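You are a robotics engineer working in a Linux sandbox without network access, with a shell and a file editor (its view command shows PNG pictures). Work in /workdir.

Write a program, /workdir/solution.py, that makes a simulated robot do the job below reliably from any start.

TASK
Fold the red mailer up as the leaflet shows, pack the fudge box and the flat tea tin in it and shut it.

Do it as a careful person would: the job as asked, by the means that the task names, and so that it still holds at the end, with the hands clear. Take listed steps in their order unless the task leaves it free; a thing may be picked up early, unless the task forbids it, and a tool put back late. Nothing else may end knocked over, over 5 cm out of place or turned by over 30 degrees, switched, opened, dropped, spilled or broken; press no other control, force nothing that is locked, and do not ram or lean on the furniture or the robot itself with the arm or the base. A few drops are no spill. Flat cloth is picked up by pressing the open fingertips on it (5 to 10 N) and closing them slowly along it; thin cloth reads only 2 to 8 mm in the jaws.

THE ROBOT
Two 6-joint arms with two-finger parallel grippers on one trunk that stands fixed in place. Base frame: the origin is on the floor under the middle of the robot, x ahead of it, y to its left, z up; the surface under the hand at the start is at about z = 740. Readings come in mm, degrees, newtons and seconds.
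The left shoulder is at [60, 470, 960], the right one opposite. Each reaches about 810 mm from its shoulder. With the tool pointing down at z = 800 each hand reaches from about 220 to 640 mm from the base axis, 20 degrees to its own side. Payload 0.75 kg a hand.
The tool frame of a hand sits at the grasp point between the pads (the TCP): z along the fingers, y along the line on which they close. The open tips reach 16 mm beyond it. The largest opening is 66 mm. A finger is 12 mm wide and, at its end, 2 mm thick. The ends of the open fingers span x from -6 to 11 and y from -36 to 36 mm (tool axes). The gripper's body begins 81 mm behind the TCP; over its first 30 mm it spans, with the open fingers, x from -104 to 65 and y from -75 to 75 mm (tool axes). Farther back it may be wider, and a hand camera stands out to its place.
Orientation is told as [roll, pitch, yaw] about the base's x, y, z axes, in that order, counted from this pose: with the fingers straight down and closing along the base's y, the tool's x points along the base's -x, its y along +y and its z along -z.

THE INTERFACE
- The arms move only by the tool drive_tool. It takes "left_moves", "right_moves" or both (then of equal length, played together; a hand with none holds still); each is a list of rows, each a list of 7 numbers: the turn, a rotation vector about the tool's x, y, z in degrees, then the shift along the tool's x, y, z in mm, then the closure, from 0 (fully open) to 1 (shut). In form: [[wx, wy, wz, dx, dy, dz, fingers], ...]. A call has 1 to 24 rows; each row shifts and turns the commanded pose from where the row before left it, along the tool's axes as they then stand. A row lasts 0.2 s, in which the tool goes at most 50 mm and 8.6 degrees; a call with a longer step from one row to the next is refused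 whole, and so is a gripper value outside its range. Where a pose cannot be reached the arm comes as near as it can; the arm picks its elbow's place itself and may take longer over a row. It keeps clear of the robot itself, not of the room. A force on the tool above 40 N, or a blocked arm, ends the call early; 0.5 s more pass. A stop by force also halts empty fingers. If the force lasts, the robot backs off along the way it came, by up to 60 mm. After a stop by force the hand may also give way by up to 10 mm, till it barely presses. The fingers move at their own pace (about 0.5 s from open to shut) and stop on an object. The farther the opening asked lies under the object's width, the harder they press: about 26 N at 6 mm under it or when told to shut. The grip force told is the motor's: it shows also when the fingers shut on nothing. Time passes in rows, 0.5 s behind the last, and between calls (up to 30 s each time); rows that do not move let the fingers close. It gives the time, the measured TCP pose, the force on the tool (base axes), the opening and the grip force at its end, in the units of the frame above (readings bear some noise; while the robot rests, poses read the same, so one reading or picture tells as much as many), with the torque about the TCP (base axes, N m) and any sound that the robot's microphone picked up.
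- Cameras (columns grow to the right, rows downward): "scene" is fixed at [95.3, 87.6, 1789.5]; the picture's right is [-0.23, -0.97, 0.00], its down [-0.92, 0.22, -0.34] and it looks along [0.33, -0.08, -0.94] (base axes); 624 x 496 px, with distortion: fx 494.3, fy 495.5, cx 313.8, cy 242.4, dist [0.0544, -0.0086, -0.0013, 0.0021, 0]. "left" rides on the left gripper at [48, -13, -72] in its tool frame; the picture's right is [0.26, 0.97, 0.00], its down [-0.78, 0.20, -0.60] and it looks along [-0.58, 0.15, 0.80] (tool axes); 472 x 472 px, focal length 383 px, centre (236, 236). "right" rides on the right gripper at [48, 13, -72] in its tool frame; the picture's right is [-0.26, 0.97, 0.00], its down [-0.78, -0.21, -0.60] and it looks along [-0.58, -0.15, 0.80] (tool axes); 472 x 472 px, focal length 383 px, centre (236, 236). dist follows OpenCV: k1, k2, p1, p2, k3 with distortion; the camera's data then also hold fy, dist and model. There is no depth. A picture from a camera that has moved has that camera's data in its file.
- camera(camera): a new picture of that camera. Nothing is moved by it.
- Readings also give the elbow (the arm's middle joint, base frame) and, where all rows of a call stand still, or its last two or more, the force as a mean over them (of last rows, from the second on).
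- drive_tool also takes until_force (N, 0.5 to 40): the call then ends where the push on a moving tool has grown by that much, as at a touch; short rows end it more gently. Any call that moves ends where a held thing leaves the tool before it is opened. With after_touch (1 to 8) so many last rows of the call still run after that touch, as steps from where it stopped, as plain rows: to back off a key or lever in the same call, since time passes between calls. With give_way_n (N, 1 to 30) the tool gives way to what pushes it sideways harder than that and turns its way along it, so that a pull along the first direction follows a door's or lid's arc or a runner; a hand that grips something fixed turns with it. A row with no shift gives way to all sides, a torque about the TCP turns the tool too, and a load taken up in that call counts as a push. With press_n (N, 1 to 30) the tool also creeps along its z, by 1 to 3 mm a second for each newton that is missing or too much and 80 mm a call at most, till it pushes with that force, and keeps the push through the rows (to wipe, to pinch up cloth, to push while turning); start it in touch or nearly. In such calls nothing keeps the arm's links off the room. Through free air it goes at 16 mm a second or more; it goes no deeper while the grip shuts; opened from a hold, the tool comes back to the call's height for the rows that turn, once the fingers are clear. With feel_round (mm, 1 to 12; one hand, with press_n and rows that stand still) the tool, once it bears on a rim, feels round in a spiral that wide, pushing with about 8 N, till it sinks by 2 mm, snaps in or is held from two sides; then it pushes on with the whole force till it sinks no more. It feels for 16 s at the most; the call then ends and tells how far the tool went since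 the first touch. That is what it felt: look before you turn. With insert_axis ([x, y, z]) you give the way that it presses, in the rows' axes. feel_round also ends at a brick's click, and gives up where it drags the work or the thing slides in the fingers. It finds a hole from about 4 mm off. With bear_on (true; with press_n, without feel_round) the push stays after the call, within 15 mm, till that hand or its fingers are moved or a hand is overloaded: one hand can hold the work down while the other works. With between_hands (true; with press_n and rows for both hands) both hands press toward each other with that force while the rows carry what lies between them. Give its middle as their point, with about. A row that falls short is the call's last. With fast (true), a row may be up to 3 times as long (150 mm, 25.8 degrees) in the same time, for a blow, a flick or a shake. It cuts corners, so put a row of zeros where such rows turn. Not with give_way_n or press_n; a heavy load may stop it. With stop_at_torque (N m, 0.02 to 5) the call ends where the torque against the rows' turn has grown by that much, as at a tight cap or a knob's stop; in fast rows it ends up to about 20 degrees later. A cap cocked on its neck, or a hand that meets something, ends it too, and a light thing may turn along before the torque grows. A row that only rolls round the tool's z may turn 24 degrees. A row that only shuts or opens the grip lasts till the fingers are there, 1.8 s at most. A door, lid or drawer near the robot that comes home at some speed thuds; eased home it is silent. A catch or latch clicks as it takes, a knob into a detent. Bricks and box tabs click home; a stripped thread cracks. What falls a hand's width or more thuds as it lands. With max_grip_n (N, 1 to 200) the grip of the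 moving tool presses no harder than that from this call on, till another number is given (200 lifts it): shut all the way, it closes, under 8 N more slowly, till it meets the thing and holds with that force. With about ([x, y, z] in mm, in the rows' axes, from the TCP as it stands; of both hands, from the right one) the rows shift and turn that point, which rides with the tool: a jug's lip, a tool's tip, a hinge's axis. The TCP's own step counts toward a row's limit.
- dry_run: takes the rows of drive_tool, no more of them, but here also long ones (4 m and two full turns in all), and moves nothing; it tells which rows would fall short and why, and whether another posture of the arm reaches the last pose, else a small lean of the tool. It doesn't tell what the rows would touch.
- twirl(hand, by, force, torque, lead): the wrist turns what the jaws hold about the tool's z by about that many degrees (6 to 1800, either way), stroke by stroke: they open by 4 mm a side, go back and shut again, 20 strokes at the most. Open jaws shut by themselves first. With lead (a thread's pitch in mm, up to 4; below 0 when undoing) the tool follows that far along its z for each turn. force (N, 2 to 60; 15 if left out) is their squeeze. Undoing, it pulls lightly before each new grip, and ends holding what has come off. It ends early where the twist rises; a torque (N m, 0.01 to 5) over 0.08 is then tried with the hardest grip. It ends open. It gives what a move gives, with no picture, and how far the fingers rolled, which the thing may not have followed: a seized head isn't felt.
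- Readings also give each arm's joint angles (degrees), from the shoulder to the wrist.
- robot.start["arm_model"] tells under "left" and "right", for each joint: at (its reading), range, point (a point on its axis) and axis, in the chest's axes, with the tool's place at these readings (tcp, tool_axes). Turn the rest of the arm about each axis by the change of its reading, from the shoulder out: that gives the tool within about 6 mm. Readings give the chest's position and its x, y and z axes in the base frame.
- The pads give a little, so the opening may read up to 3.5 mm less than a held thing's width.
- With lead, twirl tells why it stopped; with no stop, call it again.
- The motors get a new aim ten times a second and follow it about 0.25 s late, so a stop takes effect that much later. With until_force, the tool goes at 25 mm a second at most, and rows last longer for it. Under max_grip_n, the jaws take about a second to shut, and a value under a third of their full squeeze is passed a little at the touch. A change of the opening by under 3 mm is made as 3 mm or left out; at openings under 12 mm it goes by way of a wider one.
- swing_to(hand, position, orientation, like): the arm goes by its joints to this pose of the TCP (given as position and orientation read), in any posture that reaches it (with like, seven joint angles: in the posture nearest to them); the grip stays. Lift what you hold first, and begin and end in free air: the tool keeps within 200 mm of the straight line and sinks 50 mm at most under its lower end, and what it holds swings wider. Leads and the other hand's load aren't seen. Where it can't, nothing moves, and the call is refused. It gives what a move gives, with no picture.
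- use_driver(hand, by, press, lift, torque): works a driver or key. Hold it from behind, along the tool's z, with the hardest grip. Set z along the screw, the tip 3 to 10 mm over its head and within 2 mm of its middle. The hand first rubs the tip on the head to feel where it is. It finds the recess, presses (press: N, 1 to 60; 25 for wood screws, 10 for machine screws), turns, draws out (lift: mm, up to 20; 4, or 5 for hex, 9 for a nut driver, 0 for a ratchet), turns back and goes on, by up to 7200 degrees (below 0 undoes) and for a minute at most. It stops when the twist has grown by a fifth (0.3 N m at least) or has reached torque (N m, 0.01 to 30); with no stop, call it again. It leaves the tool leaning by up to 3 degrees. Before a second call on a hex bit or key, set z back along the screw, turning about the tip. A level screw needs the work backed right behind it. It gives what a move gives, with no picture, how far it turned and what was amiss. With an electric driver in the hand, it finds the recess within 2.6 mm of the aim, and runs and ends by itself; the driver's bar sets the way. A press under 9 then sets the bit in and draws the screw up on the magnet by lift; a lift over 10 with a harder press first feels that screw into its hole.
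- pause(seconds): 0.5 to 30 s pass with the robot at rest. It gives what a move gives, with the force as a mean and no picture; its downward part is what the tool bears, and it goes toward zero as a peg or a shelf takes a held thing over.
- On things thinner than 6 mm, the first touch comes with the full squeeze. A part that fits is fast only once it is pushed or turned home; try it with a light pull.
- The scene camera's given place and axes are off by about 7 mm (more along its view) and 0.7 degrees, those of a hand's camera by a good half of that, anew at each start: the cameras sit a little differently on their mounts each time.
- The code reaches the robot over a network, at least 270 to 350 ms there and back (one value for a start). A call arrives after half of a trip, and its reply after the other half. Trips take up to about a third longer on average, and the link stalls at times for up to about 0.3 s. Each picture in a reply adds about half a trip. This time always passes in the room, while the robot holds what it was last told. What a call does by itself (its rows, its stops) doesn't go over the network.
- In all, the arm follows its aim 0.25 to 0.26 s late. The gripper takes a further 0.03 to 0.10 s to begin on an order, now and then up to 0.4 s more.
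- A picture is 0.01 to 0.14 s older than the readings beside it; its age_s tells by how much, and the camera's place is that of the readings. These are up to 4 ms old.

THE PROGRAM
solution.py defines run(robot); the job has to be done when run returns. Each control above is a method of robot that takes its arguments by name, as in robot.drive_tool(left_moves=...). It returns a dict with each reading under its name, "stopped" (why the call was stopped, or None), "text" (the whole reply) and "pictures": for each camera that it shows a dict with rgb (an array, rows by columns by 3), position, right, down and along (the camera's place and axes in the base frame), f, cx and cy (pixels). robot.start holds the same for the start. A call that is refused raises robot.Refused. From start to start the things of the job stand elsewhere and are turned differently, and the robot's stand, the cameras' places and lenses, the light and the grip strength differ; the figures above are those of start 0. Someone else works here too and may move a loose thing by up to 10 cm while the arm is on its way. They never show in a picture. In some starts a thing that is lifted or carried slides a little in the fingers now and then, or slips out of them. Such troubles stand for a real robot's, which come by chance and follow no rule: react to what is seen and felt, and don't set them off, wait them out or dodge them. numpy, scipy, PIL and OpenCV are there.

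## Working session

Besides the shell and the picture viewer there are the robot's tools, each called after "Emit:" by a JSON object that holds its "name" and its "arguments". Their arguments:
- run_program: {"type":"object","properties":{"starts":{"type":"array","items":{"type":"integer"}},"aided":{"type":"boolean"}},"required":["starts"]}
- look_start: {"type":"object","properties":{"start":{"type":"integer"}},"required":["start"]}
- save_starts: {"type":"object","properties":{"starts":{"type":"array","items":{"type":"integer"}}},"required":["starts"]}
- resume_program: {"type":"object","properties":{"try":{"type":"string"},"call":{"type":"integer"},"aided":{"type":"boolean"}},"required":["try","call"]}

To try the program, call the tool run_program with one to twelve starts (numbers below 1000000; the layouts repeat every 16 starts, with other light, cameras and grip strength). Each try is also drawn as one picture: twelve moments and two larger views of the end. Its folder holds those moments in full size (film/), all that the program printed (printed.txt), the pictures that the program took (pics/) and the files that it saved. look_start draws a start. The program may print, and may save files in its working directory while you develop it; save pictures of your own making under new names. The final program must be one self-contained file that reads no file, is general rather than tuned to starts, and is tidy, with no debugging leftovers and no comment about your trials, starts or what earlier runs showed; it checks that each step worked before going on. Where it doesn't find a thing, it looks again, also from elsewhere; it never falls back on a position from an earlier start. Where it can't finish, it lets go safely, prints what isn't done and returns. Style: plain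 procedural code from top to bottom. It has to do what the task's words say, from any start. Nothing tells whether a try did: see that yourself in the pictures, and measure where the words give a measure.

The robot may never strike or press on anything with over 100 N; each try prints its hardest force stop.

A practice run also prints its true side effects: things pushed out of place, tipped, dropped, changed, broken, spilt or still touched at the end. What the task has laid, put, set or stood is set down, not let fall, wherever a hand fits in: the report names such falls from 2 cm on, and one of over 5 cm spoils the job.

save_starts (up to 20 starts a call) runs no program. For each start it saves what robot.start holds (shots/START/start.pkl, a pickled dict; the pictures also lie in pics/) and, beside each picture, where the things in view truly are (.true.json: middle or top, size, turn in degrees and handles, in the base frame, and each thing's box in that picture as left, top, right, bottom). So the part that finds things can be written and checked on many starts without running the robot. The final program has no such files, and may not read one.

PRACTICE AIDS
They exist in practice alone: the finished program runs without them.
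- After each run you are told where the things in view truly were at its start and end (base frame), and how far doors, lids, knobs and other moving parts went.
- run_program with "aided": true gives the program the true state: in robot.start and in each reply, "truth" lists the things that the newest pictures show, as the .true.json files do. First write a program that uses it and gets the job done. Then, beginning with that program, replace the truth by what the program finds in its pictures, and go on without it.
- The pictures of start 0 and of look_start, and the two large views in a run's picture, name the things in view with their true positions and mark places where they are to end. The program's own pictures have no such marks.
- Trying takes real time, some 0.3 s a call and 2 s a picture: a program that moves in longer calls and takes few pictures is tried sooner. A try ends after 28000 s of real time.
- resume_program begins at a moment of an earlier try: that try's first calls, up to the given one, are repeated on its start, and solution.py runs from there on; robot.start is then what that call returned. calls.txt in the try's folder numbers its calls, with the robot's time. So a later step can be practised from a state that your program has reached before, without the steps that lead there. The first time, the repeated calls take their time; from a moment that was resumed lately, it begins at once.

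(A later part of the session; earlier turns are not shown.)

```bash
cd /workdir; wc -l src/*.py dev/*.py | tail -60; cat dev/b.sh; cat src/10_core.py
```

```text
   405 src/10_core.py
   275 src/20_blank.py
    44 src/30_model.py
   158 src/40_acts.py
    58 src/50_walls.py
    68 src/55_ears.py
   117 src/60_rolls.py
    54 src/70_pack.py
   133 src/80_lid.py
    36 dev/cal1.py
    38 dev/cal2.py
    49 dev/dry.py
    10 dev/e1.py
    30 dev/e10.py
    20 dev/e11.py
    35 dev/e12.py
    11 dev/e13.py
     4 dev/e14.py
    19 dev/e15.py
     5 dev/e16.py
     7 dev/e17.py
     3 dev/e18.py
    10 dev/e19.py
    20 dev/e2.py
     9 dev/e20.py
     5 dev/e21.py
    10 dev/e22.py
     9 dev/e23.py
     7 dev/e24.py
    10 dev/e25.py
     8 dev/e26.py
    10 dev/e27.py
     4 dev/e28.py
    18 dev/e3.py
    35 dev/e4.py
    11 dev/e5.py
    18 dev/e6.py
    20 dev/e7.py
    17 dev/e8.py
    27 dev/e9.py
   117 dev/geo.py
    96 dev/harness.py
    27 dev/kin.py
    77 dev/lib0.py
    14 dev/mont.py
    51 dev/opt.py
    56 dev/vis0.py
  2265 total
#!/bin/bash
cd /workdir; cat src/*.py dev/harness.py "$@" > solution.py; python3 -m py_compile solution.py && echo built
import re

import cv2
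import numpy as np
from scipy.ndimage import gaussian_filter, map_coordinates
from scipy.spatial.transform import Rotation

# Lengths are in mm, angles in degrees, forces in N.

SIDE = {"left": 1, "right": -1}
OTHER = {"left": "right", "right": "left"}
TABLE = 740.0
UP = np.array([0.0, 0.0, 1.0])
STATE = {"clicks": 0}


class Failed(Exception):
    """A step did not work and cannot be made good."""


# ---------------------------------------------------------------- geometry

def unit(v):
    v = np.array(v, float)
    return v / np.linalg.norm(v)


def turn(vector):
    return Rotation.from_rotvec(vector, degrees=True).as_matrix()


def turn_of(matrix):
    return Rotation.from_matrix(matrix).as_rotvec(degrees=True)


def rot_x(a):
    c, s = np.cos(np.radians(a)), np.sin(np.radians(a))
    return np.array([[1, 0, 0], [0, c, -s], [0, s, c]])


def rot_y(a):
    c, s = np.cos(np.radians(a)), np.sin(np.radians(a))
    return np.array([[c, 0, s], [0, 1, 0], [-s, 0, c]])


def rot_z(a):
    c, s = np.cos(np.radians(a)), np.sin(np.radians(a))
    return np.array([[c, -s, 0], [s, c, 0], [0, 0, 1]])


def cos(a):
    return np.cos(np.radians(a))


def sin(a):
    return np.sin(np.radians(a))


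def heading(v):
    return np.degrees(np.arctan2(v[1], v[0]))


def wrap(a, period=360):
    return (a + period / 2) % period - period / 2


def frame(z, x):
    """Tool axes with the fingers along z and the tool's x as near as can be to x."""
    z, x = unit(z), np.array(x, float)
    x = unit(x - z * (x @ z))
    return np.column_stack([x, np.cross(z, x), z])


def fit(misfit, start, spread, scales, rounds=4):
    """Least squares that heeds outliers less and less; `spread` is how far each unknown may be from `start`."""
    start, spread = np.array(start, float), np.array(spread, float)
    x, nudges = np.zeros(len(start)), np.minimum(0.02, 0.05 / spread)
    for scale in np.repeat(scales, rounds):
        r = misfit(start + x * spread)
        slopes = np.array([(misfit(start + (x + nudge) * spread) - r) / nudge.sum() for nudge in np.diag(nudges)]).T
        weighted = slopes.T / (1 + (r / scale) ** 2) / (2 * scale) ** 2
        x = x - np.linalg.solve(weighted @ slopes + np.eye(len(x)), weighted @ r + x)
    return start + x * spread


# ---------------------------------------------------------------- the arms

FLANGE = np.array([[0.0, 0, 1], [0, 1, 0], [-1, 0, 0]])
TOOL_DOWN = np.diag([-1.0, 1, -1])
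LIMITS = np.array([[-175, 175], [-104, 70], [2, 178], [-175, 175], [-105, 126], [-175, 175.0]])
FRICTION = np.array([0.16, 1.15, 0.45, 0.14, 0.17, 0.22])  # degrees that a moving joint trails its aim
STIFFNESS = np.array([2.5, 3.2, 3.2, 1.4, 2.2, 0.4])  # N m per degree
PARKED = np.array([-10.0, -10, 80, 0, 100, 0])
ALOFT = np.array([22.0, -4, 106])
TIP = np.array([3.0, 0, 16])


def shoulder(hand):
    return np.array([60.0, 470 * SIDE[hand], 960])


def chain(hand, q):
    """TCP, tool axes, and a point on and the axis of each joint."""
    s, base = SIDE[hand], shoulder(hand)
    a0 = rot_z(-s * q[0])
    a1 = a0 @ rot_y(q[1])
    a2 = a1 @ rot_y(q[2] - 90)
    a3 = a2 @ rot_x(-s * q[3])
    a4 = a3 @ rot_y(q[4])
    a5 = a4 @ rot_x(-s * q[5])
    elbow = base + a1 @ [60, 0, 300]
    wrist = elbow + 300 * a2[:, 0]
    points = np.array([base, base, elbow, wrist, wrist, wrist])
    axes = np.array([-s * UP, a0[:, 1], a1[:, 1], -s * a2[:, 0], a3[:, 1], -s * a4[:, 0]])
    return wrist + 199.7 * a5[:, 0], a5 @ FLANGE, points, axes


def forward(hand, q):
    return chain(hand, q)[:2]


def inverse(hand, p, axes, near=(0, 0, 0, 0, 60, 0)):
    """Joint angles for a TCP pose, or None where it is out of reach."""
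    s, flange = SIDE[hand], axes @ FLANGE.T
    w = p - 199.7 * flange[:, 0] - shoulder(hand)
    span, upper, crook = np.linalg.norm(w), np.hypot(60, 300), np.arctan2(60, 300)
    if not 100 < span < upper + 299.5:
        return None
    at_shoulder = np.arccos((upper ** 2 + span ** 2 - 300 ** 2) / (2 * upper * span))
    at_elbow = np.arccos((upper ** 2 + 300 ** 2 - span ** 2) / (2 * upper * 300))
    lift = np.degrees(np.arctan2(np.hypot(w[0], w[1]), w[2]) - at_shoulder - crook)
    bend = np.degrees(np.pi - at_elbow + crook)
    m = (rot_z(heading(w)) @ rot_y(lift + bend - 90)).T @ flange
    found = [np.array([-s * heading(w), lift, bend, -s * heading((-k * m[2, 0], k * m[1, 0])),
                       k * np.degrees(np.arccos(np.clip(m[0, 0], -1, 1))), -s * heading((k * m[0, 2], k * m[0, 1]))])
             for k in (1, -1)]
    return min(found, key=lambda q: np.abs(q - near)[3:].sum())


def within_limits(q, margin=2):
    return q is not None and np.all(q > LIMITS[:, 0] + margin) and np.all(q < LIMITS[:, 1] - margin)


def joint_torques(hand, q, point, force):
    _, _, points, axes = chain(hand, q)
    return (np.cross((point - points) / 1000, force) * axes).sum(1)


def sag(hand, q):
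    """How far the joints settle beyond their aim under the arm's weight."""
    p, axes, points, _ = chain(hand, q)
    masses = ((0.8, 0.4 * points[0] + 0.6 * points[2]), (0.7, (points[2] + points[3]) / 2), (0.9, p - 125 * axes[:, 2]))
    out = rot_z(-SIDE[hand] * q[0])[:, 0]
    torque = sum(0.00981 * mass * (centre - points[0]) @ out for mass, centre in masses)
    return np.array([0, 1.4 + 0.22 * (torque - 7.3), 0.1, 0, 0, 0])


def read_pose(hand):
    reply = STATE["reply"]
    axes = Rotation.from_euler("xyz", reply[hand + "_orientation"], degrees=True).as_matrix() @ TOOL_DOWN
    return np.array(reply[hand + "_position"], float), axes


def read_joints(hand):
    told = np.delete(np.array(STATE["reply"][hand + "_joint angles"], float), 2)
    q = inverse(hand, *read_pose(hand), told)
    return told if q is None or np.abs(q - told).max() > 1 else (q + told) / 2


def true_joints(hand):
    return read_joints(hand) + STATE[hand]["offset"]


def true_pose(hand):
    """Where the TCP is, going by the readings and the calibration."""
    q, (p, axes) = read_joints(hand), read_pose(hand)
    p0, axes0 = forward(hand, q)
    p1, axes1 = forward(hand, q + STATE[hand]["offset"])
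    return p + p1 - p0, axes1


def true_point(hand, point=TIP):
    p, axes = true_pose(hand)
    return p + axes @ point


def wanted_pose(hand):
    return forward(hand, STATE[hand]["want"])


def opening(hand):
    return STATE["reply"][hand + "_grip_width"]


def lag(hand):
    """How far the fingertips are from where they are wanted."""
    p, axes = wanted_pose(hand)
    return true_point(hand) - p - axes @ TIP


def force_on(hand):
    reply = STATE["reply"]
    return np.array(reply.get(hand + "_mean force", reply[hand + "_wrist_force"]), float)


def start_from_here(hand):
    """After a stop the robot holds both arms where they are."""
    arm = STATE[hand]
    arm.update(want=true_joints(hand), way=np.zeros(6), trim=np.zeros(6), push=np.zeros(3))
    arm["aim"] = aim_for(hand)


def aim_for(hand):
    """The pose to command so that the soft joints come to the wanted angles and give the wanted push."""
    arm = STATE[hand]
    q = arm["want"]
    p, axes = forward(hand, q)
    load = joint_torques(hand, q, p + axes @ TIP, arm["push"]) / STIFFNESS
    return forward(hand, q - arm["offset"] - sag(hand, q) + FRICTION * arm["way"] + arm["trim"] + load)


def send(robot, aims, **options):
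    """Plays lists of (position, axes, closure), one list for each hand; returns how many rows were left by a stop."""
    count = len(next(iter(aims.values())))
    for first in range(0, count, 24):
        moves = {}
        for hand, poses in aims.items():
            p, axes = STATE[hand]["aim"]
            moves[hand + "_moves"] = []
            for p1, axes1, closure in poses[first:first + 24]:
                row = [*turn_of(axes.T @ axes1), *axes.T @ (p1 - p), closure]
                moves[hand + "_moves"].append([float(v) for v in row])
                p, axes = p1, axes1
            STATE[hand]["aim"] = p, axes
        STATE["reply"] = robot.drive_tool(**moves, **options)
        STATE["clicks"] += "click" in str(STATE["reply"].get("heard"))
        if STATE["reply"]["stopped"]:
            for hand in SIDE:
                start_from_here(hand)
            row = re.search(r"row (\d+)", STATE["reply"]["stopped"])
            return max(count - first - (int(row.group(1)) if row else 1) + 1, 1)
    return 0


def limit_grip(robot, hand, force=200):
    send(robot, {hand: [(*STATE[hand]["aim"], 1 - STATE[hand]["gap"] / 66)]}, max_grip_n=force)


def aim_rows(paths, rest):
    """The poses to command for joint paths, and for each the step of the paths that it belongs to."""
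    aims, steps = {hand: [] for hand in paths}, []

    def add_row(step):
        new = {hand: aim_for(hand) for hand in paths}
        old = {hand: aims[hand][-1][:2] if aims[hand] else STATE[hand]["aim"] for hand in paths}
        turns = {hand: turn_of(old[hand][1].T @ new[hand][1]) for hand in paths}
        parts = int(max(max(np.linalg.norm(new[h][0] - old[h][0]) / 48, np.linalg.norm(turns[h]) / 8.4) for h in paths)) + 1
        steps.extend([step] * parts)
        for hand in paths:
            for k in np.arange(1, parts + 1) / parts:
                aims[hand].append((old[hand][0] + k * (new[hand][0] - old[hand][0]), old[hand][1] @ turn(k * turns[hand]),
                                   float(np.clip(1 - STATE[hand]["gap"] / 66, 0, 1))))

    for i in range(max(len(path) for path in paths.values()) + rest):
        now = {hand: path[min(i, len(path) - 1)] for hand, path in paths.items()}
        reverses = False
        for hand, (q, _, _) in now.items():
            arm = STATE[hand]
            way = np.clip(arm["way"] + (q - arm["want"]) / 0.06, -1, 1)
            reverses |= np.any((np.abs(way - arm["way"]) * FRICTION > 0.8) & (np.abs(q - arm["want"]) > 0.15))
            arm["way"] = way
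        if reverses:
            add_row(i)
        for hand, (q, gap, push) in now.items():
            STATE[hand].update(want=q, gap=gap, push=push)
        add_row(i)
    return aims, steps


def follow(robot, paths, rest=1, carrying=False):
    """Plays lists of (true joint angles, opening, push), one list for each hand; False if it was stopped.

    Card that slides between the fingers counts to the robot as lost: that ends the move only while `carrying`."""
    for _ in range(6):
        holding = {hand: [(STATE[hand]["want"], STATE[hand]["gap"], STATE[hand]["push"])] for hand in SIDE
                   if hand not in paths and STATE[hand]["push"].any()}
        aims, steps = aim_rows(paths, rest)
        left = send(robot, aims)
        if not left or carrying or "held thing" not in STATE["reply"]["stopped"]:
            return not left
        paths = {hand: path[min(max(steps[-left] - 1, 0), len(path) - 1):] for hand, path in paths.items()}
        paths.update(holding)
        for hand, path in paths.items():
            STATE[hand]["gap"] = path[0][1]
    return False


def station(point, axes, at=TIP, gap=None, push=(0, 0, 0)):
    """A pose on the way: the tool's point `at` lies on `point`; the opening and push are those on arrival."""
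    return dict(point=np.array(point, float), axes=axes, at=np.array(at, float), gap=gap, push=np.array(push, float))


def plan(routes, step=6.0, swing=6.0):
    """Joint paths through lists of stations; the hands pass their n-th stations together."""
    paths = {hand: [] for hand in routes}
    now = {hand: (STATE[hand]["want"], STATE[hand]["gap"], STATE[hand]["push"]) for hand in routes}
    for i in range(max(len(route) for route in routes.values())):
        legs, rows = {}, 1
        for hand, route in routes.items():
            goal = route[min(i, len(route) - 1)]
            p, axes = forward(hand, now[hand][0])
            start, vector = p + axes @ goal["at"], turn_of(axes.T @ goal["axes"])
            gap = now[hand][1] if goal["gap"] is None else goal["gap"]
            legs[hand] = goal, start, axes, vector, gap
            rows = max(rows, np.linalg.norm(goal["point"] - start) / step, np.linalg.norm(vector) / swing,
                       abs(gap - now[hand][1]) / (4 * step), np.linalg.norm(goal["push"] - now[hand][2]) / 5)
        rows = int(np.ceil(rows - 0.01))
        for hand, (goal, start, axes, vector, gap) in legs.items():
            q, gap0, push0 = now[hand]
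            for k in np.arange(1, rows + 1) / rows:
                turned = axes @ turn(k * vector)
                point = start + k * (goal["point"] - start)
                q = inverse(hand, point - turned @ goal["at"], turned, q)
                if not within_limits(q):
                    raise Failed(f"the {hand} arm cannot reach {np.round(point)}")
                paths[hand].append((q, gap0 + k * (gap - gap0), push0 + k * (goal["push"] - push0)))
            now[hand] = paths[hand][-1]
    return paths


def move(robot, routes, step=6.0, swing=6.0, rest=1, carrying=False):
    return follow(robot, plan(routes, step, swing), rest, carrying)


def squeeze(robot, hand, gap):
    """Opens or shuts the jaws where they are, and gives the opening that they come to."""
    follow(robot, {hand: [(STATE[hand]["want"], gap, STATE[hand]["push"])]}, rest=3)
    return opening(hand)


def settle(robot, hands, within=1.0, tries=3):
    """Trims the aim of free hands until their fingertips are where they are wanted."""
    for _ in range(tries):
        paths = {}
        for hand in hands:
            arm = STATE[hand]
            p, axes = wanted_pose(hand)
            if np.linalg.norm(true_point(hand) - p - axes @ TIP) > within:
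                error = arm["want"] - true_joints(hand)
                moves = np.abs(error) > [0.05, 0.08, 0.1, 0.15, 0.15, 0.3]
                arm["way"] = np.where(moves, np.sign(error), arm["way"])
                arm["trim"] = np.clip(arm["trim"] + np.where(moves, 0.8 * error, 0), -1, 1)
                paths[hand] = [(arm["want"], arm["gap"], arm["push"])]
        if not paths:
            return
        follow(robot, paths)


def joint_line(hand, q0, q1, step=40.0):
    count = 1
    while True:
        line = [q0 + (q1 - q0) * k / count for k in range(count + 1)]
        poses = [forward(hand, q) for q in line]
        if all(np.linalg.norm(a[0] - b[0]) < step and np.linalg.norm(turn_of(a[1].T @ b[1])) < 7.5
               for a, b in zip(poses, poses[1:])):
            return line[1:]
        count += max(1, count // 4)


def swing_joints(robot, goals, gap=None, step=40.0, rest=2):
    """Takes hands through free air, by their joints, through lists of joint angles."""
    paths = {}
    for hand, postures in goals.items():
        line = [STATE[hand]["want"]]
        for q in postures:
            line += joint_line(hand, line[-1], q, step)
        line.insert(-1, 0.3 * line[-2] + 0.7 * line[-1])
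        paths[hand] = [(q, STATE[hand]["gap"] if gap is None else gap, np.zeros(3)) for q in line[1:]]
        STATE[hand]["trim"] = 0.5 * STATE[hand]["trim"]
    return follow(robot, paths, rest)


def swing_to(robot, hand, q):
    """Lets the robot itself bring a free hand to a posture; its aim is known afterwards."""
    STATE[hand].update(want=q, way=np.zeros(6), trim=np.zeros(6), push=np.zeros(3))
    p, axes = aim_for(hand)
    angles = Rotation.from_matrix(axes @ TOOL_DOWN).as_euler("xyz", degrees=True)
    STATE["reply"] = robot.swing_to(hand=hand, position=p.tolist(), orientation=angles.tolist(),
                                    like=np.insert(q, 2, 0).tolist())
    STATE[hand]["aim"] = p, axes
    if STATE["reply"]["stopped"]:
        for hand in SIDE:
            start_from_here(hand)


def take_arms(robot):
    """Parks both arms, out of the scene camera's way, at a known aim."""
    STATE["reply"] = robot.start
    for hand in SIDE:
        p, axes = read_pose(hand)
        picture = robot.start["pictures"][hand]
        STATE[hand] = dict(offset=np.zeros(6), gap=66.0, lens=axes.T @ (picture["position"] - p),
                           view=axes.T @ camera_axes(picture))
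    for hand in SIDE:
        swing_to(robot, hand, PARKED)
```

```bash
cd /workdir; cat src/20_blank.py src/30_model.py
```

```text
# ---------------------------------------------------------------- pictures

def camera_axes(picture):
    u, _, v = np.linalg.svd(np.column_stack([picture["right"], picture["down"], picture["along"]]))
    return u @ v


def look(robot, name):
    """A new picture, with the camera's place and axes as calibrated."""
    picture = dict(robot.camera(camera=name)["pictures"][name], name=name)
    if name == "scene":
        picture["place"], picture["axes"] = STATE.get("scene", (picture["position"], camera_axes(picture)))
    else:
        p, axes = true_pose(name)
        picture.update(place=p + axes @ STATE[name]["lens"], axes=axes @ STATE[name]["view"], joints=read_joints(name))
    return picture


def project(picture, points):
    d = (np.asarray(points, float) - picture["place"]) @ picture["axes"]
    depth = np.maximum(d[..., 2], 1.0)
    x, y = d[..., 0] / depth, d[..., 1] / depth
    if "dist" in picture:
        k1, k2, p1, p2, k3 = picture["dist"]
        r = x * x + y * y
        gain = 1 + r * (k1 + r * (k2 + r * k3))
        x, y = x * gain + 2 * p1 * x * y + p2 * (r + 2 * x * x), y * gain + p1 * (r + 2 * y * y) + 2 * p2 * x * y
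    return np.stack([picture["cx"] + picture["f"] * x, picture["cy"] + picture.get("fy", picture["f"]) * y], -1)


def sight_lines(picture, pixels):
    """Directions to pixels, in the camera's own axes."""
    if not len(pixels):
        return np.zeros((0, 3))
    matrix = np.array([[picture["f"], 0, picture["cx"]], [0, picture.get("fy", picture["f"]), picture["cy"]], [0, 0, 1]])
    xy = cv2.undistortPoints(np.array(pixels, float).reshape(-1, 1, 2), matrix, np.array(picture.get("dist", np.zeros(5))))
    return np.c_[xy[:, 0], np.ones(len(xy))]


def on_level(place, axes, lines, height):
    """Where lines of sight meet a level plane, and how far away that is."""
    w = lines @ axes.T
    reach = (height - place[2]) / np.minimum(w[:, 2], -0.05)
    return place + reach[:, None] * w, reach


def sample(image, pixels):
    return map_coordinates(image, [pixels[..., 1], pixels[..., 0]], order=1, mode="nearest")


def redness(rgb):
    """How red each pixel is, whatever the light, and how bright."""
    a = gaussian_filter(rgb.astype(np.float32), (0.7, 0.7, 0))
    return (a[..., 0] - a[..., 1]) / (a.sum(-1) + 30), a.mean(-1)


def mask_edge(mask, shortest, step):
    """Pixels on the border of a mask, with their outward normals."""
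    contours, _ = cv2.findContours(mask, cv2.RETR_LIST, cv2.CHAIN_APPROX_NONE)
    points = np.vstack([c[:, 0] for c in contours if len(c) > shortest] + [np.zeros((0, 2))])[::step]
    points = points[np.all((points > 6) & (points < np.array(mask.shape[::-1]) - 7), axis=1)]
    down, right = np.gradient(gaussian_filter(mask.astype(np.float32), 2))
    normals = -np.c_[sample(right, points), sample(down, points)]
    return points, normals / (np.linalg.norm(normals, axis=1)[:, None] + 1e-9)


def sharpen(image, points, normals):
    """Moves edge pixels to where the image falls most steeply along their normals."""
    t = np.arange(-3, 3.01, 0.25)
    fall = np.maximum(-np.diff(sample(image, points[:, None] + t[:, None] * normals[:, None]), axis=1), 0) ** 2
    return points + normals * ((fall * (t[1:] - 0.125)).sum(1) / (fall.sum(1) + 1e-9))[:, None]


def red_edge(picture, step=3):
    """Lines of sight to where red card borders on the table."""
    rgb = picture["rgb"]
    red, bright = redness(rgb)
    mask = cv2.morphologyEx((red > 0.2).astype(np.uint8), cv2.MORPH_OPEN, np.ones((3, 3)))
    points, normals = mask_edge(mask, 25, step)
    outside = points + (4 if picture["name"] == "scene" else 8) * normals
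    good = (sample(bright, outside) > 0.75 * sample(bright, points - 4 * normals)) & (sample(red, outside) < 0.17)
    excess = gaussian_filter(rgb[..., 0].astype(np.float32) - rgb[..., 1], 0.7)
    return sight_lines(picture, sharpen(excess, points[good], normals[good]))


# ---------------------------------------------------------------- the flat blank
# The mailer's own frame has its origin under the middle of the base, x along
# the base's long side and y towards the lid.

CARD = 3.0
HALF_OUTLINE = np.array(
    [(10 * sin(a), -109.8 + 10 * cos(a)) for a in range(0, 91, 18)]
    + [(85, -109.8), (85, -107.5), (108, -105.9), (131.8, -91.8), (131.8, -56), (129, -54.5), (86, -54.5), (86, -53),
       (146.5, -53), (146.5, -48.5), (153, -48.5), (208.7, -45.6), (208.7, 45.6), (153, 48.5), (146.5, 48.5),
       (146.5, 53), (86, 53), (86, 54.5), (129, 54.5), (131.8, 56), (131.8, 91.8), (108, 105.9), (85, 107.5),
       (85, 109.8), (77.3, 109.8), (77.3, 112), (90, 115.3), (100.8, 122.3), (112.6, 134.4), (125.6, 153.8),
       (125.6, 185.3), (77.3, 202.3), (77.3, 209), (72.2, 209)]
    + [(51.2 + 21 * cos(a), 240 + 21 * sin(a)) for a in range(0, 91, 18)])
OUTLINE = np.vstack([HALF_OUTLINE, HALF_OUTLINE[::-1] * [-1, 1]])


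def distance_map():
    """Signed distance from the blank's outline, in quarter millimetre cells."""
    inside = np.zeros((480 * 4, 560 * 4), np.uint8)
    slots = [np.array([(79, -11), (83.8, -11), (83.8, 11), (79, 11)]) * [s, 1] for s in (1, -1)]
    for polygon, value in ((OUTLINE, 1), (slots[0], 0), (slots[1], 0)):
        cv2.fillPoly(inside, [np.round((polygon + [280, 170]) * 64).astype(np.int32)], value, shift=4)
    return (cv2.distanceTransform(1 - inside, cv2.DIST_L2, 0) - cv2.distanceTransform(inside, cv2.DIST_L2, 0)) / 4


OUTLINE_DISTANCE = distance_map()


def to_room(points, box=None):
    x, y, yaw = STATE["box"] if box is None else box
    return np.asarray(points, float) @ rot_z(yaw).T + [x, y, TABLE]


def to_box(points, box=None):
    x, y, yaw = STATE["box"] if box is None else box
    return (np.asarray(points, float) - [x, y, TABLE]) @ rot_z(yaw)


def outline_misfit(box, place, axes, lines):
    """How far edge points lie off the flat blank's outline, in about pixels."""
    points, reach = on_level(place, axes, lines, TABLE + CARD)
    return sample(OUTLINE_DISTANCE, (to_box(points, box)[:, :2] + [280, 170]) * 4) * 380 / reach


def table_view(picture, height, cell):
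    """The picture laid onto a level plane, with the places of its cells; rows run along y, columns along x."""
    x, y = np.meshgrid(np.arange(-150, 950, cell), np.arange(-700, 700, cell))
    pixels = project(picture, np.stack([x, y, np.full(x.shape, height)], -1)).astype(np.float32)
    return cv2.remap(np.ascontiguousarray(picture["rgb"]), pixels[..., 0], pixels[..., 1], cv2.INTER_LINEAR), x, y


def find_blank(picture):
    """Place and turn of the flat blank in a scene picture, or None."""
    view, x, y = table_view(picture, TABLE + CARD, 4.0)
    red, _ = redness(view)
    wood = (view[..., 0].astype(float) > 1.25 * view[..., 2] + 8) & (red < 0.17)
    evidence = ((red > 0.2) * 1.0 - wood).astype(np.float32)
    best = (0.0, None)
    for yaw in range(-180, 180, 4):
        shape = np.zeros((141, 141), np.float32)
        cv2.fillPoly(shape, [np.round((OUTLINE @ rot_z(yaw)[:2, :2].T / 4 + 70) * 16).astype(np.int32)], 1, shift=4)
        _, score, _, (column, row) = cv2.minMaxLoc(cv2.matchTemplate(evidence, shape, cv2.TM_CCORR))
        if score / shape.sum() > best[0]:
            best = score / shape.sum(), np.array([x[0, column + 70], y[row + 70, 0], yaw], float)
    if best[0] < 0.45:
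        return None
    lines = red_edge(picture, 1)
    return fit(lambda box: outline_misfit(box, picture["place"], picture["axes"], lines), best[1], [20, 20, 10], [2, 0.4])


# ---------------------------------------------------------------- calibration

HAND_CORNERS = np.array([[3, 36, 16], [3, -36, 16], [0, 75, -81], [0, -75, -81], [-104, 25, -85], [-104, -25, -85],
                         [65, 0, -85]])


def finger_edge(pictures):
    """Pixels on the border of the hand's own open fingers, which stay put in all of its pictures."""
    image = gaussian_filter(np.percentile([p["rgb"][..., 0] for p in pictures], 80, axis=0).astype(np.float32), 0.7)
    mask = cv2.morphologyEx((image < 0.55 * np.median(image[60:300, 150:320])).astype(np.uint8), cv2.MORPH_OPEN,
                            np.ones((3, 3)))
    points, normals = mask_edge(mask, 300, 3)
    near_tips = points[:, 1] < 330
    return sharpen(-image, points[near_tips], normals[near_tips])


def finger_misfit(picture, lens, view, pixels):
    misfit = np.full(len(pixels), 1e3)
    for s in (1, -1):
        corners = np.array([[26, 55.5 * s, -44], [8.1, 34.1 * s, 16], [8.1, 33.1 * s, 16], [-2.1, 33.1 * s, 16],
                            [-20, 38 * s, -44]])
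        seen = project(dict(picture, place=lens, axes=view), corners)
        for a, b in zip(seen, seen[1:]):
            off = pixels - a - np.clip((pixels - a) @ (b - a) / ((b - a) @ (b - a)), 0, 1)[:, None] * (b - a)
            signed = np.linalg.norm(off, axis=1) * np.sign(s * (off @ [(b - a)[1], -(b - a)[0]]))
            misfit = np.where(np.abs(signed) < np.abs(misfit), signed, misfit)
    return misfit


def in_free_air(hand, line, floor):
    """Whether a hand stays above `floor`, off the robot's platform and short of the leaflet along a joint path."""
    for q in line:
        p, axes = forward(hand, q)
        corners = p + HAND_CORNERS @ axes.T
        if corners[:, 2].min() < floor or corners[:, 0].max() > 570 or np.any((corners[:, 0] < 215) & (corners[:, 2] < 870)):
            return False
    return True


def calibration_postures(hand, count):
    """Postures, as unlike each other as can be, from which a hand's camera sees much of the blank."""
    dice, postures = np.random.default_rng(0), []
    for _ in range(4000):
        target = to_room([dice.uniform(-90, 90), dice.uniform(-30, 130), 0])
        out, lean = unit((target - shoulder(hand)) * [1, 1, 0]), dice.uniform(0, 55)
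        axes = frame(rot_z(dice.uniform(-70, 70)) @ out * sin(lean) - cos(lean) * UP, rot_z(dice.uniform(-100, 100)) @ -out)
        gaze = axes @ STATE[hand]["view"] @ unit([0, -0.2, 1])
        q = inverse(hand, target - gaze * dice.uniform(250, 380) - axes @ STATE[hand]["lens"], axes)
        if gaze[2] < -0.78 and within_limits(q, 8) and q[4] > 15 and abs(q[3]) < 80 and q[2] > 40 and in_free_air(hand, [q], 820):
            postures.append(q)
    chosen, scale = postures[:1], np.array([10, 12, 15, 25, 15, 60])
    while len(chosen) < count:
        chosen.append(max(postures, key=lambda q: min(np.linalg.norm((q - c) / scale) for c in chosen)))
    order = [STATE[hand]["want"]]
    while chosen:
        chosen.sort(key=lambda q: -np.abs(q - order[-1]).max())
        q = chosen.pop()
        if in_free_air(hand, joint_line(hand, order[-1], q), 790):
            order.append(q)
    return order[1:]


def fit_calibration(scene, views, box):
    """Joint offsets, camera mounts and the blank's place that make all pictures agree; and the misfit left."""
    edges = {hand: [red_edge(p, 8) for p in views[hand]] for hand in SIDE}
    fingers = {hand: finger_edge(views[hand]) for hand in SIDE}
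    scene_lines = red_edge(scene, 2)
    scene_lines = scene_lines[np.abs(outline_misfit(box, scene["place"], scene["axes"], scene_lines)) < 3]
    spread = np.r_[np.tile([0.7, 0.4, 0.4, 3, 2, 3, 6, 6, 6, 0.4, 0.4, 0.4], 2), 7, 7, 12, 0.8, 0.8, 0.8, 50, 50, 10]

    def unpack(x):
        arms = {hand: dict(offset=v[:6], lens=STATE[hand]["lens"] + v[6:9], view=turn(v[9:]) @ STATE[hand]["view"])
                for hand, v in zip(SIDE, x[:24].reshape(2, 12))}
        return arms, (scene["place"] + x[24:27], turn(x[27:30]) @ scene["axes"]), box + x[30:]

    def misfits(x):
        arms, camera, blank = unpack(x)
        parts = [2 * outline_misfit(blank, *camera, scene_lines)]
        for hand, arm in arms.items():
            parts.append(finger_misfit(views[hand][0], arm["lens"], arm["view"], fingers[hand]))
            for picture, lines in zip(views[hand], edges[hand]):
                p, axes = forward(hand, picture["joints"] + arm["offset"])
                parts.append(outline_misfit(blank, p + axes @ arm["lens"], axes @ arm["view"], lines))
        return parts

    x = fit(lambda x: np.concatenate(misfits(x)), np.zeros(len(spread)), spread, [15, 6, 2, 0.7], 6)
    return unpack(x), [np.median(np.abs(part)) for part in misfits(x) if len(part) > 15]


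def locate_blank(robot):
    for _ in range(3):
        scene = look(robot, "scene")
        box = find_blank(scene)
        if box is not None:
            STATE["box"] = box
            return scene
    raise Failed("the flat mailer is not to be seen")


def calibrate(robot):
    """Uses the flat blank as a target to find where the joints and cameras truly are."""
    for _ in range(4):
        scene, views = locate_blank(robot), {hand: [] for hand in SIDE}
        box = STATE["box"]
        for hand in SIDE:
            for q in calibration_postures(hand, 7):
                swing_joints(robot, {hand: [q]}, gap=66.0)
                views[hand].append(look(robot, hand))
            swing_joints(robot, {hand: [PARKED]})
        locate_blank(robot)
        if np.abs(wrap(STATE["box"] - box)).max() < 1:
            (arms, camera, box), misfit = fit_calibration(scene, views, box)
            if np.percentile(misfit, 80) < 1.3:
                STATE.update(scene=camera, box=box)
                for hand in SIDE:
                    STATE[hand].update(arms[hand], want=STATE[hand]["want"] + arms[hand]["offset"])
                return
    raise Failed("the hands' pictures of the flat mailer do not agree with each other")


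# ---------------------------------------------------------------- the mailer's panels

END = {"left": -1, "right": 1}  # the end of the base, along its x, that each hand works on


def mirrored(half):
    return half + [(-x, y) for x, y in half[::-1]]


def panel_table():
    """For each panel: the panel that it hangs on, the way out from that, the crease's place and the outline."""
    ear = [(85, 54.5), (129, 54.5), (131.8, 56), (131.8, 91.8), (108, 105.9), (85, 107.5)]
    wing = [(77.3, 112), (90, 115.3), (100.8, 122.3), (112.6, 134.4), (125.6, 153.8), (125.6, 185.3), (77.3, 202.3)]
    tuck = [(72.2, 209)] + [(51.2 + 21 * cos(a), 240 + 21 * sin(a)) for a in (0, 30, 60, 90)]
    table = {"base": (None, (0, 0), 0, mirrored([(88, -51.5), (88, 51.5)])),
             "front": ("base", (0, -1), 51.5, mirrored([(85, -51.5), (85, -109.8), (10, -109.8), (6, -101.5)])),
             "back": ("base", (0, 1), 51.5, mirrored([(85, 51.5), (85, 110)])),
             "lid": ("back", (0, 1), 110, mirrored([(77.3, 110), (77.3, 209)])),
             "tuck": ("lid", (0, 1), 209, mirrored(tuck))}
    for side, s in END.items():
        for name, parent, outline in (
                ("front ear", "front", [(x, -y) for x, y in ear]), ("back ear", "back", ear), ("wing", "lid", wing),
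                ("outer", "base", [(88, -53), (146.5, -53), (146.5, 53), (88, 53)]),
                ("top", side + " outer", [(146.5, -48.5), (153, -48.5), (153, 48.5), (146.5, 48.5)]),
                ("inner", side + " top", [(153, -48.5), (208.7, -45.6), (208.7, 45.6), (153, 48.5)])):
            table[f"{side} {name}"] = parent, (s, 0), outline[0][0], [(s * x, y) for x, y in outline]
    return {name: (parent, np.array([*out, 0.0]), crease, np.array([(x, y, CARD / 2) for x, y in outline]))
            for name, (parent, out, crease, outline) in table.items()}


PANELS = panel_table()


def panel_poses(folds):
    """Axes and origin that take each panel from the flat blank to where the folds put it."""
    poses = {"base": (np.eye(3), np.zeros(3))}
    for name, (parent, out, crease, _) in list(PANELS.items())[1:]:
        angle, pivot = folds.get(name, 0.0), out * crease + UP * CARD / 2
        bend = rot_x(out[1] * angle) if out[1] else rot_y(-out[0] * angle)
        axes, origin = poses[parent]
        poses[name] = axes @ bend, origin + axes @ (pivot - bend @ pivot)
    return poses
```

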